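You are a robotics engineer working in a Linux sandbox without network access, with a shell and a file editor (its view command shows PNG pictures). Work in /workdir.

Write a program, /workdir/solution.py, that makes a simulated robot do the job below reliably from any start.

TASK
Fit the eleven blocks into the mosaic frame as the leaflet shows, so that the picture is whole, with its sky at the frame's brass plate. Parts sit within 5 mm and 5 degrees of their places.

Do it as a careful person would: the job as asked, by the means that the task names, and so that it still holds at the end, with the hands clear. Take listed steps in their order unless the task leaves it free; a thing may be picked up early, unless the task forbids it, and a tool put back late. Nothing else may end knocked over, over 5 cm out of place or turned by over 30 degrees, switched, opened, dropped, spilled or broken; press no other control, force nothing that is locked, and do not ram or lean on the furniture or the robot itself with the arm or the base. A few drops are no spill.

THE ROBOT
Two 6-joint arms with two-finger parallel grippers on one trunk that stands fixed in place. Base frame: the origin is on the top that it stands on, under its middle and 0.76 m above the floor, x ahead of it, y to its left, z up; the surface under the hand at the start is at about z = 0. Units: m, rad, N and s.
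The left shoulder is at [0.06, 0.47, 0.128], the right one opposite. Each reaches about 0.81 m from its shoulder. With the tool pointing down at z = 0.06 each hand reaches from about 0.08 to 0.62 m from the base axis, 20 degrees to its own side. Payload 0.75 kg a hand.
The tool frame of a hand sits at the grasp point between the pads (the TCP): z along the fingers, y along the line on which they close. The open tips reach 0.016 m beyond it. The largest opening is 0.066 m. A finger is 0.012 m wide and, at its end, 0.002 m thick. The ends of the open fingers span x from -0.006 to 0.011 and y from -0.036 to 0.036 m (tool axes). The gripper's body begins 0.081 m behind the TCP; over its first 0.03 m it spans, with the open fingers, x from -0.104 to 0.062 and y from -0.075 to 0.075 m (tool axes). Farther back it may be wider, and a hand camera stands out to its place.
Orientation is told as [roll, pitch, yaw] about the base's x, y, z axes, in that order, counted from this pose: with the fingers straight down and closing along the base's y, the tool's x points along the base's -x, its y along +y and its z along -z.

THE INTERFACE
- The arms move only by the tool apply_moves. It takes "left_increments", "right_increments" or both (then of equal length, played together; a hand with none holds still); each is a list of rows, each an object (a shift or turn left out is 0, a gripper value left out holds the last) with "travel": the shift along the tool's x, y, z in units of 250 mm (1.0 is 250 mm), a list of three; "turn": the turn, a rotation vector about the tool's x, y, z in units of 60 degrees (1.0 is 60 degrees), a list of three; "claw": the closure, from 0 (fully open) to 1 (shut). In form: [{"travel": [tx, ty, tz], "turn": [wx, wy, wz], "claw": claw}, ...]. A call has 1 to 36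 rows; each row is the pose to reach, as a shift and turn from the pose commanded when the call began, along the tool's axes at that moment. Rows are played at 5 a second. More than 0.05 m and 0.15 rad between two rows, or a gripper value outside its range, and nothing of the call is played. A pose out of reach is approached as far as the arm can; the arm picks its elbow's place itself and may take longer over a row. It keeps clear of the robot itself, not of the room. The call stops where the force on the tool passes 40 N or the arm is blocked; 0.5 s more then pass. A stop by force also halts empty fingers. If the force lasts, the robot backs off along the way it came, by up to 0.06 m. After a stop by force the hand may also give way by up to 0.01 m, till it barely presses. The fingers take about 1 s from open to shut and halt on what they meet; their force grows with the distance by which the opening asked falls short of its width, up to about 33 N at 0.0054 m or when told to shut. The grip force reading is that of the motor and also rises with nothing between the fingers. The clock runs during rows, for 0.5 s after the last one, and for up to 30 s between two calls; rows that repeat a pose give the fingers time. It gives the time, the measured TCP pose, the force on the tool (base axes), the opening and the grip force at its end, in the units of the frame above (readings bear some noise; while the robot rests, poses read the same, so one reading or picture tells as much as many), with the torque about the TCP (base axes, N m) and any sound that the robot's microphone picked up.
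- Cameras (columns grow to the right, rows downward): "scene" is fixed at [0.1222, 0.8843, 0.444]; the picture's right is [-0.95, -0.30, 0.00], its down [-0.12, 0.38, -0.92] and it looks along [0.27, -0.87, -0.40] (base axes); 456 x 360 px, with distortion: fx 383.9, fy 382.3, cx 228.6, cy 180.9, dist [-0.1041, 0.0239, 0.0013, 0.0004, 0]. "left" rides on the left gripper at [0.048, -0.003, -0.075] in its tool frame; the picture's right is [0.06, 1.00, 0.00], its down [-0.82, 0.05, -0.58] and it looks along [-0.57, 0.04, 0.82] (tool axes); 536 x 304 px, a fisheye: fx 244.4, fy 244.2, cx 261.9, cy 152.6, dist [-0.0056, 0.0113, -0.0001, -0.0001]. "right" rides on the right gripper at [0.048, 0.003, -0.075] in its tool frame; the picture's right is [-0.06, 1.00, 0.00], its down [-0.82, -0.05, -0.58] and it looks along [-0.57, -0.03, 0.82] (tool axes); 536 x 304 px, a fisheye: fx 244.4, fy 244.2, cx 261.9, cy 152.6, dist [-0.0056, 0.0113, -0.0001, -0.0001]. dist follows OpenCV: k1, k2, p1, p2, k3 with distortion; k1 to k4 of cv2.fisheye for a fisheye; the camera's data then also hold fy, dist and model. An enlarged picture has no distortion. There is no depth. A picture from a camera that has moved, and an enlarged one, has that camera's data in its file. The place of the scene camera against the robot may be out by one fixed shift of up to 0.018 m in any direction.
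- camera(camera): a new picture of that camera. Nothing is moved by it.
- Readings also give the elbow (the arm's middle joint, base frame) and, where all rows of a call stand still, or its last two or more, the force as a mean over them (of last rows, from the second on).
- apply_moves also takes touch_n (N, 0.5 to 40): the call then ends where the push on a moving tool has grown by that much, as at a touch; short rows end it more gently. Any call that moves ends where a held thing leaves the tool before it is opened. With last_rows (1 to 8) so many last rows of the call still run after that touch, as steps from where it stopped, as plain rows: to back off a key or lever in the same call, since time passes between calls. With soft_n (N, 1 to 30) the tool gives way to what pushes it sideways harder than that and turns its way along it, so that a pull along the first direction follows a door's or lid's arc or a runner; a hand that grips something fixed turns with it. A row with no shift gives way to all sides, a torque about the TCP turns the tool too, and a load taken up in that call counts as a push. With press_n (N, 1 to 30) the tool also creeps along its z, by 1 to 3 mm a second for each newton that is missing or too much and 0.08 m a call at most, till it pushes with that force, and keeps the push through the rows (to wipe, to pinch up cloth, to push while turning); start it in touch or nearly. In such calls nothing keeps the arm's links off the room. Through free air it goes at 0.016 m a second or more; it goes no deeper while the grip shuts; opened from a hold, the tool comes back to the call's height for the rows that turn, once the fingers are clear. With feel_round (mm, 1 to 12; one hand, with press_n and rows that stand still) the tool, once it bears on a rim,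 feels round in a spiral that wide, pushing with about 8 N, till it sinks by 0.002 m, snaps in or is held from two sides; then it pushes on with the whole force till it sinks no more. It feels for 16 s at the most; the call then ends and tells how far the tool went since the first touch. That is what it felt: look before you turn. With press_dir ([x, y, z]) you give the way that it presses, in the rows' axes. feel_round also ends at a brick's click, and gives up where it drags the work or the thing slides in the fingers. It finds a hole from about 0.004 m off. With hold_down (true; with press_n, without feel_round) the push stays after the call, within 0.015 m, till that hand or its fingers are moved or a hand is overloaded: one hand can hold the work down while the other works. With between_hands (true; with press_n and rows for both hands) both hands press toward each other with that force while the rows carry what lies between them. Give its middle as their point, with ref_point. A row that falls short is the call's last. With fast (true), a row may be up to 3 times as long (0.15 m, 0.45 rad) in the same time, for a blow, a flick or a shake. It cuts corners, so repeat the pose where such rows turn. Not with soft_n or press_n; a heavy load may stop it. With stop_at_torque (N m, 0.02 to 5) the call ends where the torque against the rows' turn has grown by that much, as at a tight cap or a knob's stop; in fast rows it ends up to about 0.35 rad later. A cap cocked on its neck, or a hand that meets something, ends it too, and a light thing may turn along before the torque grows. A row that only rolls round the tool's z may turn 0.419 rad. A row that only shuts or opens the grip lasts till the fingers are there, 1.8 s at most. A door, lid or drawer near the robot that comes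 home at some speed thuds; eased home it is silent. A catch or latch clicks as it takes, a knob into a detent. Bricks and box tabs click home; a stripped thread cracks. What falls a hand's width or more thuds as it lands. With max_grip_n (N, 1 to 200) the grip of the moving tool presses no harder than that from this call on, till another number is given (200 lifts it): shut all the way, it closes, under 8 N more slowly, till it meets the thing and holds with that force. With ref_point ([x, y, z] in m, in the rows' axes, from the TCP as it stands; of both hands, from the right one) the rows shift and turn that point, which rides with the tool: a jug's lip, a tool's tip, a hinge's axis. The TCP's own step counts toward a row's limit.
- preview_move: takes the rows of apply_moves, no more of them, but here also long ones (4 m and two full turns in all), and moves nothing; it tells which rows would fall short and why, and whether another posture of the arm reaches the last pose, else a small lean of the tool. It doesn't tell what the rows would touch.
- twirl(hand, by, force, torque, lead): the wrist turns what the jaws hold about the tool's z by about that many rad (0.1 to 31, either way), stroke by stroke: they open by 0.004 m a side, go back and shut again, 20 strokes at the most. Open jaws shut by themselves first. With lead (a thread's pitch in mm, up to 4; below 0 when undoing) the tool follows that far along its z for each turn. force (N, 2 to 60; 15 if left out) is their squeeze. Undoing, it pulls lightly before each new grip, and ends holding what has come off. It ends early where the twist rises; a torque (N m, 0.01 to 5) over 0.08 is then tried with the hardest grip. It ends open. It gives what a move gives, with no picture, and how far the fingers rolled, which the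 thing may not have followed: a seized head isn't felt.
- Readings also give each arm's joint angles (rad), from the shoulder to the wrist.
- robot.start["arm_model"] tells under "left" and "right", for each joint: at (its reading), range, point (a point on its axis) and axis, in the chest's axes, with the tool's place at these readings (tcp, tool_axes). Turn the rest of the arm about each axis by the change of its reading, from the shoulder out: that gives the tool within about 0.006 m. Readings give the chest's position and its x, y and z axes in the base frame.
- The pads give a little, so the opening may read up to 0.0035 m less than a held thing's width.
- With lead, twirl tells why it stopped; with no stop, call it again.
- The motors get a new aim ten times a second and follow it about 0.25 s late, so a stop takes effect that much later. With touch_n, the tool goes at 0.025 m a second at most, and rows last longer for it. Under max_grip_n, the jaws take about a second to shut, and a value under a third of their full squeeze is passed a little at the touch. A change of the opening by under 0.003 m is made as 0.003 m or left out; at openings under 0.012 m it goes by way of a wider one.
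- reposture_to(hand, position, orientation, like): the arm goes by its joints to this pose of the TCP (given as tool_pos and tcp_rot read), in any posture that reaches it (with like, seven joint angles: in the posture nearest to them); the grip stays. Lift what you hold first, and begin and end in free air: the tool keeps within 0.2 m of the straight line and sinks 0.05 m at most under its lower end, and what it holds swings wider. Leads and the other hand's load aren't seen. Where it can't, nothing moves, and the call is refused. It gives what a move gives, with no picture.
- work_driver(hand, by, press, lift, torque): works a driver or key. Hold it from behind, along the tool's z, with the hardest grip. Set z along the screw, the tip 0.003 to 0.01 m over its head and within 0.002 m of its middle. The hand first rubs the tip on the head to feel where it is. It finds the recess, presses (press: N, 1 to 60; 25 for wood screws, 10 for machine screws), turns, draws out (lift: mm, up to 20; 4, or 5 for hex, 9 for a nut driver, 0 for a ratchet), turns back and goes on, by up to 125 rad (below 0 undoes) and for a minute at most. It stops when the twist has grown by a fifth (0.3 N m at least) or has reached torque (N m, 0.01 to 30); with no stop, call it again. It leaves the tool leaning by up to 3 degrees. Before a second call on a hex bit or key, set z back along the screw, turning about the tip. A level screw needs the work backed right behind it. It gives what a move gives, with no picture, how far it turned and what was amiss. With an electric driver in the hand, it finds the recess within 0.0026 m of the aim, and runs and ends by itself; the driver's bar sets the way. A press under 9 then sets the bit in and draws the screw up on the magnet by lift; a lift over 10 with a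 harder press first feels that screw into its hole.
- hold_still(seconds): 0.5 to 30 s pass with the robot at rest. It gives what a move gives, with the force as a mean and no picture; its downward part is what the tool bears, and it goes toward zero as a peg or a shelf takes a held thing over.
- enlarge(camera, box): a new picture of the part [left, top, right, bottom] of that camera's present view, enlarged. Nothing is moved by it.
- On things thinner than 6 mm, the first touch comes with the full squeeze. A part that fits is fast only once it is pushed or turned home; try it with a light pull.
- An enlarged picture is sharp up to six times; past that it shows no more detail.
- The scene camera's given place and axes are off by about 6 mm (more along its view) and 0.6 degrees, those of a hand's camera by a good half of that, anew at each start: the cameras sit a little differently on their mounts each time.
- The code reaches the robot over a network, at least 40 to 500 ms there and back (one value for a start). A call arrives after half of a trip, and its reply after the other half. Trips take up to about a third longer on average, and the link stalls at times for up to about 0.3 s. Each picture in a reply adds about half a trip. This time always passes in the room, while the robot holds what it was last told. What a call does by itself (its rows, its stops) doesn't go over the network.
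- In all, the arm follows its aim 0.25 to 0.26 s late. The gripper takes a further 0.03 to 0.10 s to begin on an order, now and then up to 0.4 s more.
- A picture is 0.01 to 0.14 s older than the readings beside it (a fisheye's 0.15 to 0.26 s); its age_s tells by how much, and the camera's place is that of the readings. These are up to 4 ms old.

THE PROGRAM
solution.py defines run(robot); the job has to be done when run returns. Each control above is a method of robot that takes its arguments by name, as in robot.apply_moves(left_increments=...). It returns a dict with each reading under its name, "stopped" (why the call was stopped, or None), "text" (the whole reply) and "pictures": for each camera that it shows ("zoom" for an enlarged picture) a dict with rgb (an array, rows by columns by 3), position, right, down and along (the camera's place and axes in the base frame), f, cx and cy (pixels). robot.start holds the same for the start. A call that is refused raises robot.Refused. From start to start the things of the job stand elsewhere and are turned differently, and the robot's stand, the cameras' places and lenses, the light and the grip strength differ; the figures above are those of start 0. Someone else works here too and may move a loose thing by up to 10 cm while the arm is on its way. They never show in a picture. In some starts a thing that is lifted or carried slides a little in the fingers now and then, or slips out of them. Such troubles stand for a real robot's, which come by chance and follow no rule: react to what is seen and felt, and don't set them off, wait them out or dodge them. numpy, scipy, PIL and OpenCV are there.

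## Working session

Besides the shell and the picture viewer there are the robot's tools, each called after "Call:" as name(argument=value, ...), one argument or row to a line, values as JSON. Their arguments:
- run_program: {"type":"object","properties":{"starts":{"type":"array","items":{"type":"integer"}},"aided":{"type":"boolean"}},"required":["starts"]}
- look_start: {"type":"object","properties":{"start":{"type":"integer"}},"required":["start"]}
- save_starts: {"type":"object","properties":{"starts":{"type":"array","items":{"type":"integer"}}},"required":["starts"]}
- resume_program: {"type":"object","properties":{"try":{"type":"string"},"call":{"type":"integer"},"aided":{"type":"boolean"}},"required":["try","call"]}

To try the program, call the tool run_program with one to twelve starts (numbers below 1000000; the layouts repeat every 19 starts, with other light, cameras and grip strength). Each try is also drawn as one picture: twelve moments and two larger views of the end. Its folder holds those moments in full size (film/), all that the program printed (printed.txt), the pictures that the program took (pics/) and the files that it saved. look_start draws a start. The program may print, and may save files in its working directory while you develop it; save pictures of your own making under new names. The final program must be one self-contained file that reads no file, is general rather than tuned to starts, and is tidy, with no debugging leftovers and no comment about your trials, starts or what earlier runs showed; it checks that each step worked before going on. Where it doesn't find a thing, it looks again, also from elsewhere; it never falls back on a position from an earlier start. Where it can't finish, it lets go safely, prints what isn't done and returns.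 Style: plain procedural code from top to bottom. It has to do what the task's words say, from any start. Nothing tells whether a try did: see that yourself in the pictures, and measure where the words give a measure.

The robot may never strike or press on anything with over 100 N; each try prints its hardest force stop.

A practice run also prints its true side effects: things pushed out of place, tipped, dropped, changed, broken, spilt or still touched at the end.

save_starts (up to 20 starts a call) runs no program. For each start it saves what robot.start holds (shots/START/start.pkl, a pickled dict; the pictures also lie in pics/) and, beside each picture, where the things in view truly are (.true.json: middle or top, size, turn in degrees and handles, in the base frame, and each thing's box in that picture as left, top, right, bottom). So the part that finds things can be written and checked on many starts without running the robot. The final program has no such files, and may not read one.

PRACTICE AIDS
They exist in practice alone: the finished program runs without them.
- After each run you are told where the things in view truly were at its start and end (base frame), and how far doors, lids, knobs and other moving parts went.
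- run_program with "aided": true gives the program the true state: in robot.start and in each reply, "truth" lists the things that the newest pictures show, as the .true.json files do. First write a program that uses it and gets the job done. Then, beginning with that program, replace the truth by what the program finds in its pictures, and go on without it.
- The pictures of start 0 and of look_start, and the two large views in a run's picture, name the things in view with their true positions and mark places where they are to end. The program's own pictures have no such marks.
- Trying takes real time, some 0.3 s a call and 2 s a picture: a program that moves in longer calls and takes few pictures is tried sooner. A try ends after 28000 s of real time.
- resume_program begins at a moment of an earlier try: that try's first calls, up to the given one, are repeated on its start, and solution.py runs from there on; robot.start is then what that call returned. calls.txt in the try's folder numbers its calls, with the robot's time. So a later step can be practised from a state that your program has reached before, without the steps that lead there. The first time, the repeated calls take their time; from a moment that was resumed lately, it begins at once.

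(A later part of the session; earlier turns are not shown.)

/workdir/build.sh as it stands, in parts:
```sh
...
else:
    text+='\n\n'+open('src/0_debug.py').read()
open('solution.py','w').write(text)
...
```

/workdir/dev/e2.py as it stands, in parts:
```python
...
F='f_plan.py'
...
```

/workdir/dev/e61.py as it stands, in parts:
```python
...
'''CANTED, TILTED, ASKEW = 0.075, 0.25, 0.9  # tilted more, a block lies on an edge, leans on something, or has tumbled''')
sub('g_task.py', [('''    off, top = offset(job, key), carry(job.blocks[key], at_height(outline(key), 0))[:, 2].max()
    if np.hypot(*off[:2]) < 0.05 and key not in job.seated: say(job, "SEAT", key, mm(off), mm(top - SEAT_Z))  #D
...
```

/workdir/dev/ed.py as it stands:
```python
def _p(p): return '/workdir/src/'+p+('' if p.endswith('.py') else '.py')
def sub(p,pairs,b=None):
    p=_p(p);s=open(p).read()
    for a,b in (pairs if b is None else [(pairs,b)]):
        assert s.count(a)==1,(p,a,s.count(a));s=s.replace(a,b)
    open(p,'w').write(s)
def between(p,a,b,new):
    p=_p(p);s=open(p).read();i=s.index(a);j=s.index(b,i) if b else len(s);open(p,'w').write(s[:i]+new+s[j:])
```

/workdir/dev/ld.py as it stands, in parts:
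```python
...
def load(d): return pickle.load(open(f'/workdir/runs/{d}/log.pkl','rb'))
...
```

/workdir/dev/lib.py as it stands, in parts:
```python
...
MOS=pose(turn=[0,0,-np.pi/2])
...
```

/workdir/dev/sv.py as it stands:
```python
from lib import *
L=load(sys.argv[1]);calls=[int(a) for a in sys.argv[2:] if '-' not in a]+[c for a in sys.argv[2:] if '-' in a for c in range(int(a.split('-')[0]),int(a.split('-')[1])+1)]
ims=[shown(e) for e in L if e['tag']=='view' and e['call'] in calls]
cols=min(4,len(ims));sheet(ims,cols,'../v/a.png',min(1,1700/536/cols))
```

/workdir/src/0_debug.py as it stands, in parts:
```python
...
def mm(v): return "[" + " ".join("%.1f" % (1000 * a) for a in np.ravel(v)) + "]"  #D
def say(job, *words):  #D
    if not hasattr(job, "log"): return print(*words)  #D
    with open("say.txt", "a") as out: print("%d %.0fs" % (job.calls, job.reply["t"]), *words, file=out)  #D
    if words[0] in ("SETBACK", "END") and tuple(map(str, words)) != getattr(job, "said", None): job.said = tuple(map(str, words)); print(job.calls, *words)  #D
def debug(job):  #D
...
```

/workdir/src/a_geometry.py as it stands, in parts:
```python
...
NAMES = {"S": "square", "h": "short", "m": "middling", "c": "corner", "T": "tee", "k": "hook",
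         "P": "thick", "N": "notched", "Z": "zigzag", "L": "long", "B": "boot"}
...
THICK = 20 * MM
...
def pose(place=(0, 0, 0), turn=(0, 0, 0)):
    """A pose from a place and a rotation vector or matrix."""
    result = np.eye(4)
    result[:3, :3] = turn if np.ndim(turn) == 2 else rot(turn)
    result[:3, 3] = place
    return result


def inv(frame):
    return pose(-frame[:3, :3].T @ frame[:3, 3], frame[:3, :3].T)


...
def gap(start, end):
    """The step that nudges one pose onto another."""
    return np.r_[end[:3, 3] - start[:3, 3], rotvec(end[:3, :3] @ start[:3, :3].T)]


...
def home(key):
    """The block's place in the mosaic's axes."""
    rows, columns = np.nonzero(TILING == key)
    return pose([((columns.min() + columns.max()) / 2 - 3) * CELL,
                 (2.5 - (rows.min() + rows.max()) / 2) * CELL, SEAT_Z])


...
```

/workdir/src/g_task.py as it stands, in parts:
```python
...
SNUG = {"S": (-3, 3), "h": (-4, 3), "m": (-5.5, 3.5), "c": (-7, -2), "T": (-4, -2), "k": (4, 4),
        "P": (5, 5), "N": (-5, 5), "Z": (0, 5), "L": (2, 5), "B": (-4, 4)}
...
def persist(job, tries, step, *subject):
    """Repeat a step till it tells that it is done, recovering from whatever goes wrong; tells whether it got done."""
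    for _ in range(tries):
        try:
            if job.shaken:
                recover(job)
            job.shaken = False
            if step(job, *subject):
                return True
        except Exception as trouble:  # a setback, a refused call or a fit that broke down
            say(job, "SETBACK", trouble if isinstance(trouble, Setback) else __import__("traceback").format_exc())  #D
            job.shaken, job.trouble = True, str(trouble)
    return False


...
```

View /workdir/runs/053_start452/film.png

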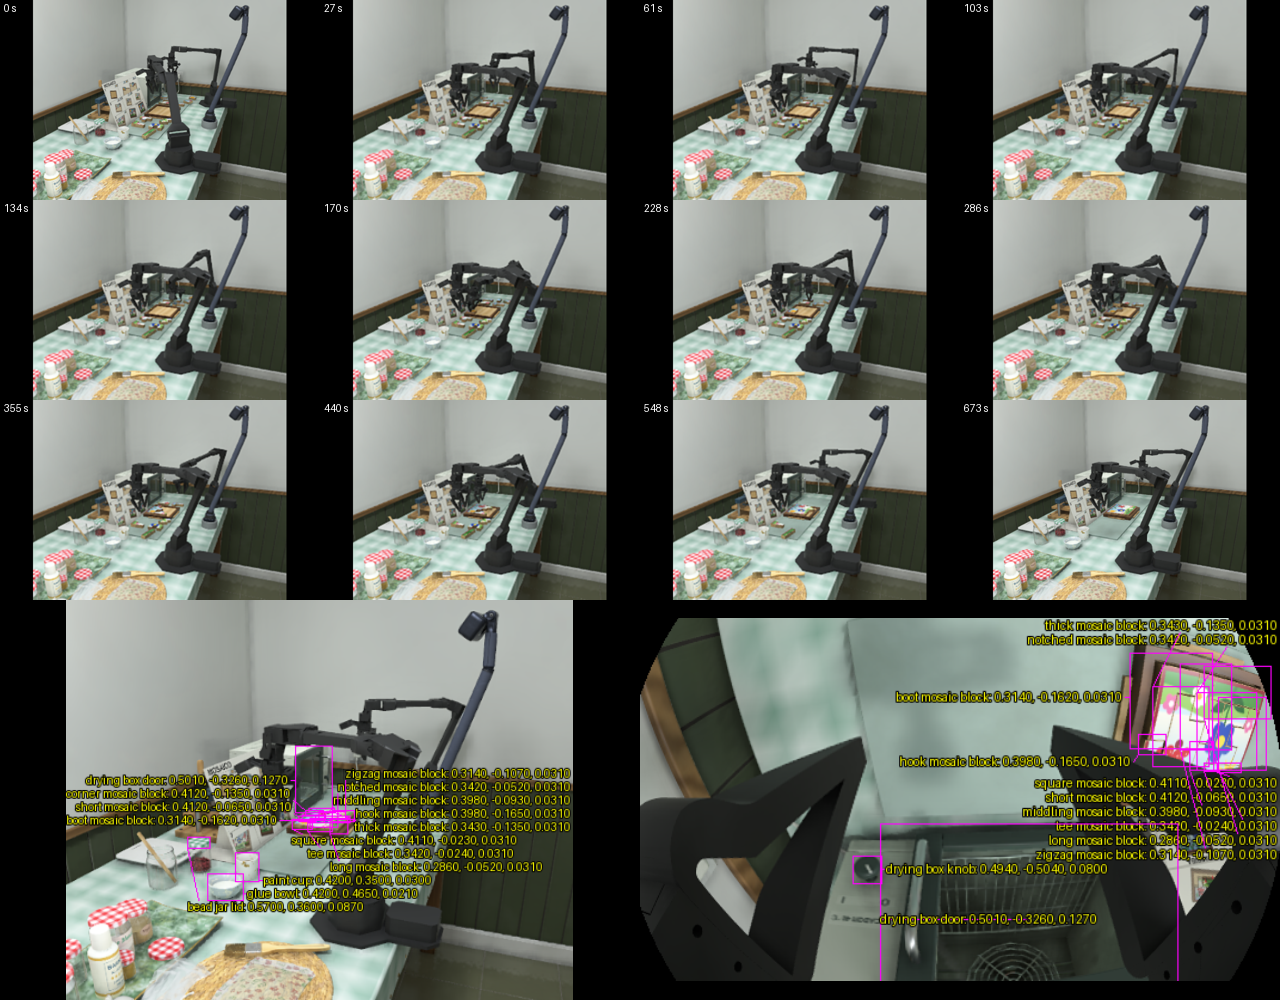

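```bash
cd /workdir; for a in "452 150 166" "464 116 130" "497 245 261"; do set -- $a; echo == $1; awk -v a=$2 -v b=$3 '$1>=a && $1<=b' runs/053_start$1/say.txt | cut -c1-140 | grep -v " load "; done
```

```text
== 452
151 257s    frame 0.72 0.89 0.06 [0.8 0.9 0.5 3.6 5.5 5.7] moved [-0.3 -0.2 0.5 5.1 0.8 -0.8]
151 257s    NOW [2.1 -3.5 15.1 -22.9 -28.8 -9.6] off [-1.3 -0.8 1.1] yaw 0.5 tilt 2.1/2
151 257s   rise [9.5]
151 257s       inch [0.6 1.5 -0.0 37.3 -29.9 9.6] step [0.0 0.0 0.0 2.5 -9.8 -9.6] [0.0 0.0 0.0 0.0 0.0 0.0]
152 258s       inch [-0.2 -0.3 -4.5 25.9 -24.2 4.5] step [0.0 0.0 16.2 -0.0 -21.7 -4.0] [0.0 0.0 0.0 0.0 -2.0 -0.0]
153 259s       inch [-1.0 -1.4 -0.0 18.8 -18.8 -2.8] step [0.0 0.0 0.0 0.0 5.6 2.7] [0.0 0.0 0.0 0.0 -0.0 -0.0]
154 260s       inch [-0.2 -1.5 -3.0 17.7 -20.4 2.2] step [0.0 5.6 -0.0 -3.7 1.9 -1.1] [0.0 0.0 0.0 0.0 0.0 0.0]
156 261s    frame 0.66 0.65 0.87 0.07 [0.8 0.9 0.5 4.1 5.5 6.1] moved [0.1 0.1 0.5 -1.4 0.6 0.8]
156 261s    NOW [1.1 -3.7 7.0 -30.7 -25.9 0.9] off [-0.4 -0.8 1.0] yaw 0.0 tilt 2.3/2
156 261s       inch [7.1 6.7 2.5 26.2 -30.4 -0.9] step [0.0 -5.4 -0.0 -5.0 -39.8 3.1] [0.0 0.0 0.0 -0.0 0.0 -0.0]
157 262s       inch [3.6 2.9 2.1 15.3 -11.5 -13.1] step [0.0 -4.2 -0.0 -4.0 -17.9 14.6] [0.0 -2.0 0.0 -0.0 -0.0 2.0]
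158 263s       inch [3.3 2.8 1.8 15.3 -9.5 -15.0] step [0.0 -3.6 -0.0 -3.1 -16.8 16.4] [0.0 -4.0 0.0 -0.0 -2.0 4.0]
160 265s       inch [-0.0 -0.0 12.0 0.0 0.0 0.0] step [0.0 -23.8 0.0 0.0 10.5 0.0] [0.0 -5.0 0.0 -0.0 -0.0 0.0]
164 269s    frame 0.29 0.73 0.97 0.28 [0.8 0.6 0.1 2.8 4.0 2.4] moved [-3.8 -5.4 -0.7 -1.6 1.0 -2.0]
164 269s   sight m 0.8 moved [-2.6 -4.6 -0.1 15.5 -7.5 55.2] off [-5.1 -6.6 0.8] yaw 0.0 tilt 0.0/0
164 269s SEAT m [1.6 -2.1 0.8 -0.6 0.1 70.3] [0.8]
164 269s SEAT m [1.6 -2.1 0.8 -0.6 0.1 70.3] [0.8]
164 269s plan c right cost 0.2 at [-7.0 0.0 -8.5] width 0.055 yaw 180 pitch 0 closing [-0. -1.  0.] open [66.0] draw 0 room [44.7 5.5] stage
166 274s   sight c 0.84 moved [0.3 -0.9 -1.3 2.4 -6.2 -10.7] off [-3.2 -5.7 -0.9] yaw -0.3 tilt 0.0/0
== 464
117 187s    frame 0.64 0.63 0.81 0.07 [0.8 0.7 0.3 3.0 5.3 5.7] moved [0.3 0.7 -0.5 -7.5 1.2 -1.7]
117 187s    NOW [2.8 -4.2 11.3 -12.4 -33.2 -7.7] off [-0.1 -1.4 0.3] yaw -0.4 tilt 2.0/2
117 187s   rise [7.5]
117 187s       inch [0.9 1.2 -0.0 35.9 -14.2 7.7] step [0.0 0.0 0.0 0.0 -8.6 -7.5] [0.0 0.0 0.0 0.0 -2.0 -2.0]
118 188s       inch [-0.9 -0.7 -3.9 24.8 -5.1 -1.4] step [0.0 7.4 0.0 1.9 0.0 0.0] [0.0 0.0 0.0 0.0 -0.0 -0.0]
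120 189s    frame 0.59 0.59 0.56 0.07 [0.9 0.9 0.4 3.4 6.6 7.2] moved [0.1 0.2 -0.1 -1.7 1.2 -4.0]
120 189s    NOW [1.3 -3.7 5.7 -18.9 -35.6 -3.3] off [-0.5 -1.0 0.7] yaw -0.2 tilt 2.3/3
120 189s       inch [7.2 6.8 1.8 35.6 -18.9 3.3] step [-4.6 -4.2 0.0 0.0 -40.2 -7.3] [0.0 0.0 0.0 0.0 0.0 0.0]
121 190s       inch [1.5 4.4 1.5 19.0 -7.4 3.0] step [0.0 -3.1 0.0 5.3 -18.1 -4.1] [-0.0 -2.0 0.0 0.0 -0.0 -0.0]
122 192s       inch [1.4 4.2 1.3 13.7 -11.3 2.8] step [0.0 -2.6 0.0 4.8 -17.4 -3.8] [0.0 -0.0 0.0 0.0 -2.0 -0.0]
124 194s       inch [0.0 -0.0 12.0 0.0 0.0 0.0] step [0.0 -23.4 0.0 0.0 10.5 0.0] [0.0 -0.0 0.0 0.0 -0.0 -0.0]
128 197s    frame 0.67 0.67 0.97 0.3 [0.7 0.6 0.1 2.7 3.6 2.3] moved [-2.5 -3.2 0.2 1.5 1.3 5.1]
128 197s   sight m 0.69 moved [-2.1 -3.4 0.9 11.0 -11.1 11.6] off [-2.7 -4.5 1.2] yaw 0.5 tilt 0.0/0
128 197s SEAT m [1.5 0.3 1.2 -0.0 0.2 8.8] [1.2]
128 197s SEAT m [1.5 0.3 1.2 -0.0 0.2 8.8] [1.2]
128 197s plan c right cost 0.24 at [-7.0 0.0 -8.5] width 0.055 yaw 180 pitch 0 closing [-0. -1.  0.] open [66.0] draw 0 room [24.7 5.5] stag
130 203s   sight c 0.69 moved [-1.6 5.3 -1.8 -0.1 0.2 -5.2] off [-5.5 -2.5 0.7] yaw -0.4 tilt 0.0/0
== 497
245 406s       inch [-0.2 0.0 -3.2 6.3 -5.1 1.2] step [0.0 5.7 -0.0 0.0 -2.4 1.3] [0.0 0.0 0.0 0.0 0.0 -0.0]
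246 408s       inch [-1.2 -1.4 -3.1 -1.4 -1.6 1.0] step [0.0 5.0 -0.0 1.4 5.7 0.0] [0.0 0.0 0.0 0.0 -0.0 0.0]
248 409s    frame 0.80 0.99 0.44 [0.2 0.3 0.1 1.6 1.2 0.8] moved [-0.2 0.4 -0.1 0.3 0.5 -1.4]
248 409s    NOW [1.8 -4.9 13.0 -19.6 -13.4 -4.8] off [-1.7 -2.6 -0.0] yaw -0.3 tilt 1.4/1
248 409s   rise [9.0]
248 409s       inch [1.7 1.3 0.1 19.1 -22.7 4.8] step [0.0 -0.0 0.0 -4.2 -9.6 3.7] [0.0 0.0 0.0 0.0 0.0 0.0]
249 410s       inch [-0.6 -1.1 -4.4 6.4 -9.6 4.5] step [0.0 7.6 0.0 0.0 1.8 -1.3] [0.0 0.0 0.0 -0.0 -0.0 0.0]
251 411s    frame 0.78 0.99 0.43 [0.2 0.3 0.2 1.6 1.2 0.8] moved [0.0 -0.1 0.1 0.2 0.1 -0.4]
251 411s    NOW [2.2 -4.2 7.1 -20.2 -20.3 -4.2] off [-2.0 -2.0 0.1] yaw -0.2 tilt 1.6/2
251 411s       inch [2.0 9.3 1.9 20.7 -19.7 4.2] step [9.4 0.0 -0.0 -12.1 -35.6 13.7] [0.0 0.0 0.0 0.0 0.0 -0.0]
252 412s       inch [-2.7 5.5 0.7 6.0 3.6 2.3] step [8.9 -0.0 0.0 0.0 -11.1 7.1] [2.0 0.0 0.0 -0.0 -0.0 0.0]
253 413s       inch [-2.6 5.4 0.8 6.0 3.4 4.3] step [8.7 0.0 0.0 0.0 -11.2 5.0] [4.0 0.0 0.0 0.0 -2.0 0.0]
255 416s       inch [-0.0 -0.0 12.0 0.0 0.0 0.0] step [0.0 -21.8 0.0 0.0 9.6 -5.8] [0.0 0.0 0.0 0.0 -0.0 0.0]
259 419s    frame 0.85 0.97 0.57 [0.3 0.3 0.2 1.6 1.8 0.8] moved [-0.7 -3.1 0.4 0.5 0.4 -0.7]
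259 419s   sight c 0.81 moved [-0.1 -2.5 -0.3 6.2 3.5 -1.7] off [-3.6 -5.7 -0.1] yaw -0.3 tilt 0.0/0
259 419s SEAT c [0.7 0.4 -0.1 -0.3 0.2 -6.0] [-0.1]
259 419s SEAT c [0.7 0.4 -0.1 -0.3 0.2 -6.0] [-0.1]
259 419s plan T left cost 1.16 at [21.0 -0.0 -6.5] width 0.027 yaw 180 pitch 28 closing [-0. -1.  0.] open [42.0] draw 0 room [21.5 5.8] sta
```

```bash
cd /workdir/dev; cat > t74.py <<'E'
from lib import *
for r in sys.argv[1:]:
  for d in sorted(glob.glob('../runs/%s_*'%r)):
    d=os.path.basename(d);L=load(d);V=[i for i,e in enumerate(L) if e['tag']=='view']
    for i,j in zip(V,V[1:]):
        e,f=L[i],L[j]
        if e['held'] and not f['held'] and 'frame_fit' in e and 'mosaic frame' in e['truth'] and 'mosaic frame' in f['truth'] and e['found'].get(e['held']) is not None:
            k=e['held'];hold=inv(e['camera']@inv(e['mount']))@e['found'][k]
            dr=MOS[:3,:3].T@(np.array(f['truth']['mosaic frame']['centre'])-e['truth']['mosaic frame']['centre'])*1000
            if np.abs(dr).max()<1.5 and 'all' not in os.environ: continue
            if 'keys' in os.environ and k not in os.environ['keys']: continue
            P=lambda t:gap(home(k)@pose([0,0,-THICK]),inv(MOS)@t@hold@pose([0,0,-THICK]))[:2]
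            M=[m for m in L[i+1:j] if m['tag']=='move']
            n=next(n for n,m in enumerate(M) if m['width']>e['width']+.002)
            t=f['truth'].get(NAMES[k]+' mosaic block');F=f['truth']['mosaic frame']
            end=MOS[:3,:3].T@(np.array(t['centre'])-F['centre'])-home(k)[:3,3] if t else np.zeros(3)
            print(d[4:],k,e['hand'][0],'aim',SNUG[k],'from',mm(P(e['frame_fit'].camera@inv(e['mount']))),*[mm(P(m['tool'])) for m in M[:n]],'open',mm(P(M[n]['tool'])),'drift',dr[:2].round(),'end',(end[:2]*1000).round())
E
python3 t74.py 053 051 050
```

```text
start452 m r aim (-5.5, 3.5) from [1.1 -3.7] [-2.6 -0.2] [-2.7 0.2] [-2.6 0.3] open [-2.4 2.2] drift [-5.  4.] end [ 1. -2.]
start464 m r aim (-5.5, 3.5) from [1.3 -3.7] [-1.1 2.0] [-1.3 2.1] [-1.7 2.2] open [-0.7 4.5] drift [-3.  2.] end [ 1. -0.]
start467 m r aim (-5.5, 3.5) from [2.9 -4.4] [-0.7 1.4] [-0.6 1.5] [-1.1 1.7] open [0.5 3.2] drift [-2.  1.] end [1. 1.]
start497 h r aim (-4, 3) from [3.0 -3.7] [-3.3 -0.1] [-3.5 -0.0] [-3.2 2.0] open [-3.5 2.3] drift [-1.  2.] end [-2. -0.]
start497 c r aim (-7, -2) from [2.2 -4.2] [-1.5 0.6] [-1.5 0.5] [-1.6 0.6] open [-1.0 1.0] drift [-3.  1.] end [0. 1.]
start501 N l aim (-5, 5) from [0.3 -2.5] [-0.0 -1.9] [-0.2 -1.2] [-0.5 -0.3] open [1.8 -0.1] drift [-2.  0.] end [ 2. -1.]
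start508 N l aim (-5, 5) from [0.3 -3.9] [-0.2 0.5] [-0.9 0.5] [-0.7 0.2] open [1.4 -0.5] drift [-2. -1.] end [2. 0.]
start509 S r aim (-3, 3) from [4.3 -2.6] [-0.1 -0.1] [-0.4 -0.0] [-0.4 0.0] open [3.2 6.0] drift [-2.  2.] end [2. 0.]
start464 m r aim (-5.5, 3.5) from [2.8 -3.6] [0.3 1.2] [-0.0 1.4] [-0.8 1.7] open [1.9 2.0] drift [-2.  1.] end [2. 1.]
start464 k r aim (4, 4) from [-0.9 -2.6] [-0.0 1.3] [0.4 0.9] [0.4 0.9] open [0.4 0.9] drift [ 2. -0.] end [-0. -2.]
start474 m r aim (-5.5, 3.5) from [1.0 -3.7] [-0.3 0.8] [-1.3 1.3] [-1.7 1.7] open [0.5 3.6] drift [-2.  1.] end [1. 1.]
start474 B r aim (-4, 4) from [-0.3 -0.2] [0.3 -0.5] [-0.9 0.8] [-1.2 0.8] open [-2.5 2.8] drift [-2.  2.] end [-2.  1.]
start476 N l aim (-5, 5) from [1.0 -4.0] [-0.4 -0.6] [-0.6 -0.5] [-0.8 1.4] open [1.0 0.9] drift [-3. -1.] end [1. 1.]
start478 S r aim (-3, 3) from [4.1 -4.9] [0.4 1.9] [0.3 2.0] [-0.9 2.7] open [-1.2 3.6] drift [-2.  1.] end [0. 1.]
start478 m r aim (-5.5, 3.5) from [0.3 -2.6] [-2.7 0.5] [-2.8 0.6] [-3.3 1.0] open [-3.9 2.4] drift [-1.  2.] end [-3.  1.]
start482 S r aim (-3, 3) from [1.1 -3.3] [-0.1 -0.3] [-1.6 0.6] [-1.7 0.6] open [-4.5 -3.2] drift [-3.  2.] end [ 0. -2.]
start482 m r aim (-5.5, 3.5) from [0.2 -2.4] [-1.8 -1.1] [-3.9 0.7] [-4.0 0.6] open [-4.0 1.1] drift [-2.  1.] end [-2.  1.]
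start482 N l aim (-5, 5) from [1.7 -2.9] [0.2 -0.3] [0.1 -0.3] [0.0 -0.3] open [1.5 -1.0] drift [-2.  0.] end [ 1. -2.]
start488 c r aim (-7, -2) from [4.0 -3.2] [-3.6 -0.7] [-3.5 -0.6] [-3.6 -0.7] open [-2.0 1.3] drift [-2.  1.] end [ 1. -1.]
start445 m r aim (-5.5, 3.5) from [3.1 -5.0] [-1.4 1.3] [-1.5 1.4] [-1.5 1.5] open [-0.1 3.7] drift [-2.  1.] end [ 0. -0.]
start451 S r aim (-3, 3) from [2.8 -4.0] [0.4 0.7] [0.4 0.8] [-0.6 1.6] open [-1.3 2.4] drift [-2.  1.] end [0. 1.]
start460 N l aim (-5, 5) from [0.2 -2.5] [0.3 -1.9] [0.1 -1.2] [-1.0 -1.3] open [0.4 0.5] drift [-2. -1.] end [ 1. -1.]
start461 m r aim (-5.5, 3.5) from [1.1 -2.4] [-0.5 0.3] [-2.0 1.5] [-2.2 1.6] open [0.0 4.4] drift [-3.  2.] end [2. 0.]
start461 N l aim (-5, 5) from [0.3 -4.9] [-0.1 1.2] [-0.2 1.2] [-0.3 1.2] open [2.2 0.8] drift [-2.  0.] end [1. 0.]
start462 k r aim (4, 4) from [-0.6 -1.7] [0.4 0.5] [0.4 0.6] [0.5 2.9] open [2.4 4.9] drift [ 2. -0.] end [ 0. -4.]
start466 k r aim (4, 4) from [-0.6 -3.7] [-0.6 0.2] [-0.5 0.5] [0.2 0.4] open [1.7 1.5] drift [ 2. -0.] end [ 0. -2.]
start467 m r aim (-5.5, 3.5) from [0.8 -3.9] [-0.9 0.9] [-1.0 1.0] [-1.2 1.0] open [0.2 3.1] drift [-2.  1.] end [ 2. -3.]
```

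```bash
cd /workdir; awk '($1>=36 && $1<=75) || ($1>=240 && $1<=275)' runs/053_start508/say.txt | grep -v inch | cut -c1-190; sed -n 49,55p runs/053_start508/calls.txt
```

```text
36 94s found T 0.82 off [0.3 1.3 3.4] yaw -0.4 tilt 0.0/0
40 101s   sight m 0.77 moved [6.3 0.8 -5.4 -24.8 17.3 -2.0] off [1.3 -0.5 0.8] yaw 0.3 tilt 3.3/5
40 101s plan m right cost 4.29 at [-3.3 -9.4 -5.2] width 0.027 yaw -52 pitch 41 closing [0.8  0.58 0.1 ] open [55.3] draw 0.04 room [-0.4 0.4] stage [0.0 -300.0 29.0 0.0 0.0 0.0]
43 130s   sight m 0.7 moved [1.6 0.4 -0.0 -1.1 25.5 -8.2] off [2.6 -0.0 0.8] yaw -0.2 tilt 4.7/5
45 132s   sight m 0.71 moved [0.5 -0.2 -1.3 -16.4 6.3 -1.5] off [3.1 -0.4 -0.5] yaw -0.3 tilt 4.9/5
48 136s   at grip [-0.9 0.0 -1.1 -0.3 -2.0 0.4]
49 138s   soft 0.0472 [9.5 4.8 -1.9] yaw 34.3 tilt 10.2/5
50 138s    [9.5 4.8 -1.9] yaw 34.3 tilt 10.2/5
51 140s SETBACK the right arm was stopped: stopped in row 4 (right hand): the held thing left the tool; the commanded pose is now the measured one
53 142s SETBACK the right arm was stopped: stopped in row 5 (right hand): the held thing left the tool; the commanded pose is now the measured one
60 156s   sight m 0.81 moved [-12.4 -1.1 1.0 2.6 -87.4 138.1] off [0.6 -0.6 0.5] yaw 0.6 tilt 0.1/0
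60 156s plan m right cost 3.11 at [-0.2 -21.0 -8.1] width 0.027 yaw -96 pitch 32 closing [ 0.95 -0.   -0.31] open [36.9] draw 0.04 room [5.4 3.0] stage [30.0 -300.0 29.0 -0.0 -0.0 -2618.0]
63 184s   sight m 0.82 moved [0.8 0.7 1.0 0.1 0.5 8.1] off [1.4 0.1 1.5] yaw 1.1 tilt 0.1/0
65 186s   sight m 0.81 moved [1.0 -0.0 -1.3 -1.1 0.6 -11.1] off [2.4 0.0 0.2] yaw 0.4 tilt 0.0/0
72 194s   at grip [-0.4 -0.3 -0.5 -3.7 -16.0 2.4]
73 195s   soft 0.0302 [2.9 0.3 0.5] yaw -0.3 tilt 18.9/1
74 195s    [2.9 0.3 0.5] yaw -0.3 tilt 18.9/1
240 418s   sight T 0.83 moved [0.1 -0.6 -0.7 0.1 -0.7 1.1] off [1.2 -0.0 -0.3] yaw -0.1 tilt 0.0/0
243 422s   at grip [0.3 -0.4 -0.1 7.2 10.3 -7.1]
246 425s    load T 0.72 width 0.0259 slid [-0.1 0.1 -1.0 -11.6 -3.4 -8.5] off [1.5 0.1 -0.5] yaw 0.5 tilt 0.4/1
249 434s    load T 0.55 width 0.0259 slid [0.8 -0.1 -0.9 13.8 65.2 7.7] off [-0.4 -0.5 1.9] yaw -0.5 tilt 3.6/2
249 434s    frame 0.68 0.68 0.97 0.13 [0.6 0.6 0.2 3.9 3.0 3.1] moved [0.7 -1.9 0.5 -1.6 6.5 1.7]
249 434s    NOW [4.0 0.3 37.4 7.0 -63.0 -7.0] off [0.2 -2.3 2.4] yaw -0.4 tilt 3.6/2
249 434s   entry [3.5 -1.5 2.0] room [3.5] [1. 0. 0.]
251 435s    load T 0.54 width 0.0259 slid [-0.1 -0.0 0.1 1.6 0.5 1.4] off [-0.5 -2.3 1.8] yaw -0.1 tilt 2.1/1
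251 435s    frame 0.65 0.65 0.96 0.1 [0.6 0.7 0.3 4.4 2.9 3.6] moved [0.1 0.2 0.2 1.6 2.2 -1.4]
251 435s    NOW [3.4 -2.3 25.0 17.1 -29.5 -3.3] off [-0.5 -2.1 2.0] yaw -0.2 tilt 2.0/1
251 435s   entry [3.5 -1.4 1.9] room [3.5] [1. 0. 0.]
254 438s    load T 0.5 width 0.0259 slid [0.1 -0.0 -0.2 1.6 4.1 0.5] off [0.1 -1.5 2.5] yaw 0.1 tilt 1.0/1
254 438s SETBACK the tee block is not seen in the hand
256 440s    load T 0.51 width 0.0259 slid [-0.3 0.1 0.4 -2.9 -6.8 -1.7] off [-0.2 -1.6 1.2] yaw 0.3 tilt 0.3/1
258 442s    load T 0.52 width 0.0259 slid [-0.1 0.0 0.1 -0.4 -2.1 -0.7] off [-0.3 -1.2 1.2] yaw 0.3 tilt 0.3/1
258 442s    frame 0.67 0.67 0.97 0.14 [0.6 0.6 0.2 3.9 3.1 3.1] moved [0.0 -0.3 0.1 -1.5 1.8 2.2]
258 442s    NOW [1.6 1.7 39.3 1.9 -6.1 7.1] off [-0.3 -1.5 1.3] yaw 0.4 tilt 0.4/1
258 442s   entry [3.5 -1.4 1.9] room [3.6] [1. 0. 0.]
261 444s    load T 0.45 width 0.0259 slid [-0.1 0.0 0.1 -1.6 -2.7 -1.7] off [-0.6 -1.1 0.1] yaw 0.2 tilt 1.3/2
261 444s SETBACK the tee block is not seen in the hand
263 446s    load T 0.47 width 0.0259 slid [-0.5 -0.0 0.8 0.1 -12.4 1.3] off [0.2 -0.5 0.6] yaw 0.0 tilt 2.2/2
265 449s    load T 0.45 width 0.0259 slid [0.0 -0.0 -0.0 0.8 0.8 0.3] off [1.5 -3.1 1.2] yaw 0.3 tilt 0.2/1
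274 459s   sight T 0.62 moved [-0.7 1.2 0.6 -0.1 0.4 -2.2] off [1.2 -1.3 0.4] yaw -0.2 tilt 0.0/0
274 459s plan T left cost 0.06 at [0.0 0.0 -8.5] width 0.055 yaw -90 pitch 0 closing [ 1. -0.  0.] open [66.0] draw 0 room [52.4 5.5] stage None
49 137.5 s apply_moves
50 137.8 s enlarge
51 139.6 s apply_moves
52 140.4 s reposture_to
53 142.5 s apply_moves
54 143.4 s reposture_to
55 145.1 s apply_moves
```

```bash
cd /workdir/dev; python3 sv.py 053_start508 246 249 254 261; awk '($1>=275 && $1<=310)' ../runs/053_start508/say.txt | grep -v inch | cut -c1-150
```

```text
278 472s   sight T 0.82 moved [0.6 0.1 1.0 0.1 -0.3 -3.3] off [1.8 -1.2 1.4] yaw -0.4 tilt 0.0/0
280 474s   sight T 0.89 moved [0.3 -0.6 -0.4 0.0 1.0 0.7] off [2.2 -1.9 0.9] yaw -0.3 tilt 0.1/0
284 478s   at grip [-0.4 0.2 -0.7 18.8 13.4 -6.6]
287 482s    load T 0.86 width 0.0544 slid [-0.1 0.1 0.5 -11.4 -7.4 -4.6] off [2.0 -2.5 0.6] yaw 0.1 tilt 0.6/1
289 484s    load T 0.86 width 0.0544 slid [0.0 0.0 0.0 0.0 0.3 0.0] off [0.1 -1.4 0.3] yaw -0.2 tilt 0.8/0
289 484s    frame 0.78 0.91 0.11 [0.9 1.0 0.7 6.3 5.1 2.9] moved [0.1 1.7 0.9 2.2 -10.5 -1.4]
289 484s    NOW [-2.5 -1.6 32.2 6.1 14.9 -5.6] off [0.3 0.3 1.2] yaw -0.3 tilt 0.9/0
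289 484s   entry [3.5 -1.4 1.9] room [3.6] [1. 0. 0.]
292 487s    load T 0.83 width 0.0544 slid [0.0 0.0 -0.0 0.8 0.3 0.5] off [-0.1 1.1 1.5] yaw 0.0 tilt 0.3/1
292 487s    frame 0.75 0.96 0.12 [0.7 0.7 0.5 4.4 4.1 2.7] moved [-0.0 -1.1 -1.1 -6.8 4.3 0.7]
292 487s    NOW [6.2 -0.2 24.4 0.6 -8.5 1.3] off [-0.2 -0.2 0.4] yaw 0.1 tilt 0.5/1
292 487s   entry [3.5 -1.4 1.9] room [3.6] [1. 0. 0.]
295 489s    load T 0.84 width 0.0544 slid [-0.0 -0.0 0.0 0.2 -1.1 -0.9] off [0.6 -0.7 0.4] yaw 0.1 tilt 1.3/1
295 489s    frame 0.78 0.97 0.13 [0.8 0.6 0.5 4.0 4.5 2.6] moved [-0.3 0.1 -0.0 0.8 0.2 -0.7]
295 489s    NOW [2.4 -0.8 12.3 -11.3 20.5 1.8] off [0.3 -0.6 0.3] yaw 0.1 tilt 1.3/1
295 489s   rise [2.0]
299 493s    load T 0.84 width 0.0544 slid [-0.0 -0.0 0.0 -2.3 -2.7 -0.9] off [-0.3 -0.8 0.6] yaw 0.1 tilt 1.8/2
299 493s    frame 0.84 0.97 0.18 [0.7 0.5 0.4 3.4 3.8 2.3] moved [0.1 -0.3 0.0 1.3 -3.4 0.6]
299 493s    NOW [3.7 -1.4 1.6 -18.4 25.2 2.0] off [-0.2 -1.0 0.6] yaw 0.1 tilt 1.8/2
307 502s    frame 0.87 0.98 0.18 [0.9 0.8 0.6 4.8 4.7 2.5] moved [0.5 -0.5 0.2 0.0 2.6 0.0]
307 502s   sight T 0.76 moved [-0.7 0.5 -0.4 -31.7 -24.7 -0.2] off [0.0 -0.3 0.7] yaw -0.2 tilt 0.0/0
307 502s SEAT T [-0.7 -4.0 0.7 -0.1 0.6 -2.7] [0.7]
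307 502s SEAT T [-0.7 -4.0 0.7 -0.1 0.6 -2.7] [0.7]
307 502s plan k right cost 0.79 at [14.0 -21.0 -7.5] width 0.027 yaw -90 pitch 15 closing [ 1. -0.  0.] open [42.0] draw 0 room [112.1 7.5] stage None
```

View /workdir/v/a.png

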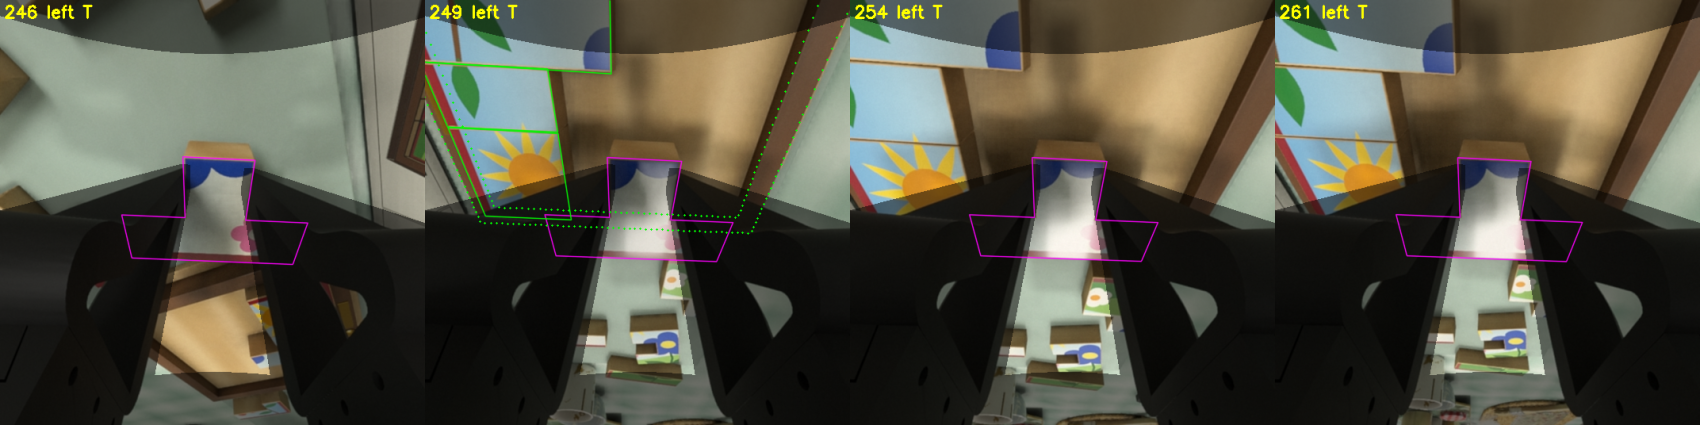

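```bash
cd /workdir/dev; python3 - <<'E'
from ed import sub
sub('g_task.py','''            job.shaken, job.trouble = True, str(trouble)
''','''            if str(trouble) != job.trouble or not job.shaken:
                print("Setback: %s." % trouble)
            job.shaken, job.trouble = True, str(trouble)
''')
E
cd ..; sed -n '/^def persist/,/^def assemble/p' src/g_task.py
```

```text
def persist(job, tries, step, *subject):
    """Repeat a step till it tells that it is done, recovering from whatever goes wrong; tells whether it got done."""
    for _ in range(tries):
        try:
            if job.shaken:
                recover(job)
            job.shaken = False
            if step(job, *subject):
                return True
        except Exception as trouble:  # a setback, a refused call or a fit that broke down
            say(job, "SETBACK", trouble if isinstance(trouble, Setback) else __import__("traceback").format_exc())  #D
            if str(trouble) != job.trouble or not job.shaken:
                print("Setback: %s." % trouble)
            job.shaken, job.trouble = True, str(trouble)
    return False


def assemble(job):
```

```bash
cd /workdir/dev; python3 - <<'E'
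from ed import sub
sub('g_task.py','''            if str(trouble) != job.trouble or not job.shaken:
                print("Setback: %s." % trouble)
''','''            print("Setback: %s." % trouble)
''')
sub('0_debug.py','''if words[0] in ("SETBACK", "END") and''','''if (words[0] == "END" or words[0] == "SETBACK" and not isinstance(words[1], Setback)) and''')
E
cd ..; ./build.sh final; python3 dev/lint.py; grep -n "#D\|say(" solution.py | head; cp solution.py bak/final_054.py
```

```text
2166 lines
unused top ['run']
twice []
```

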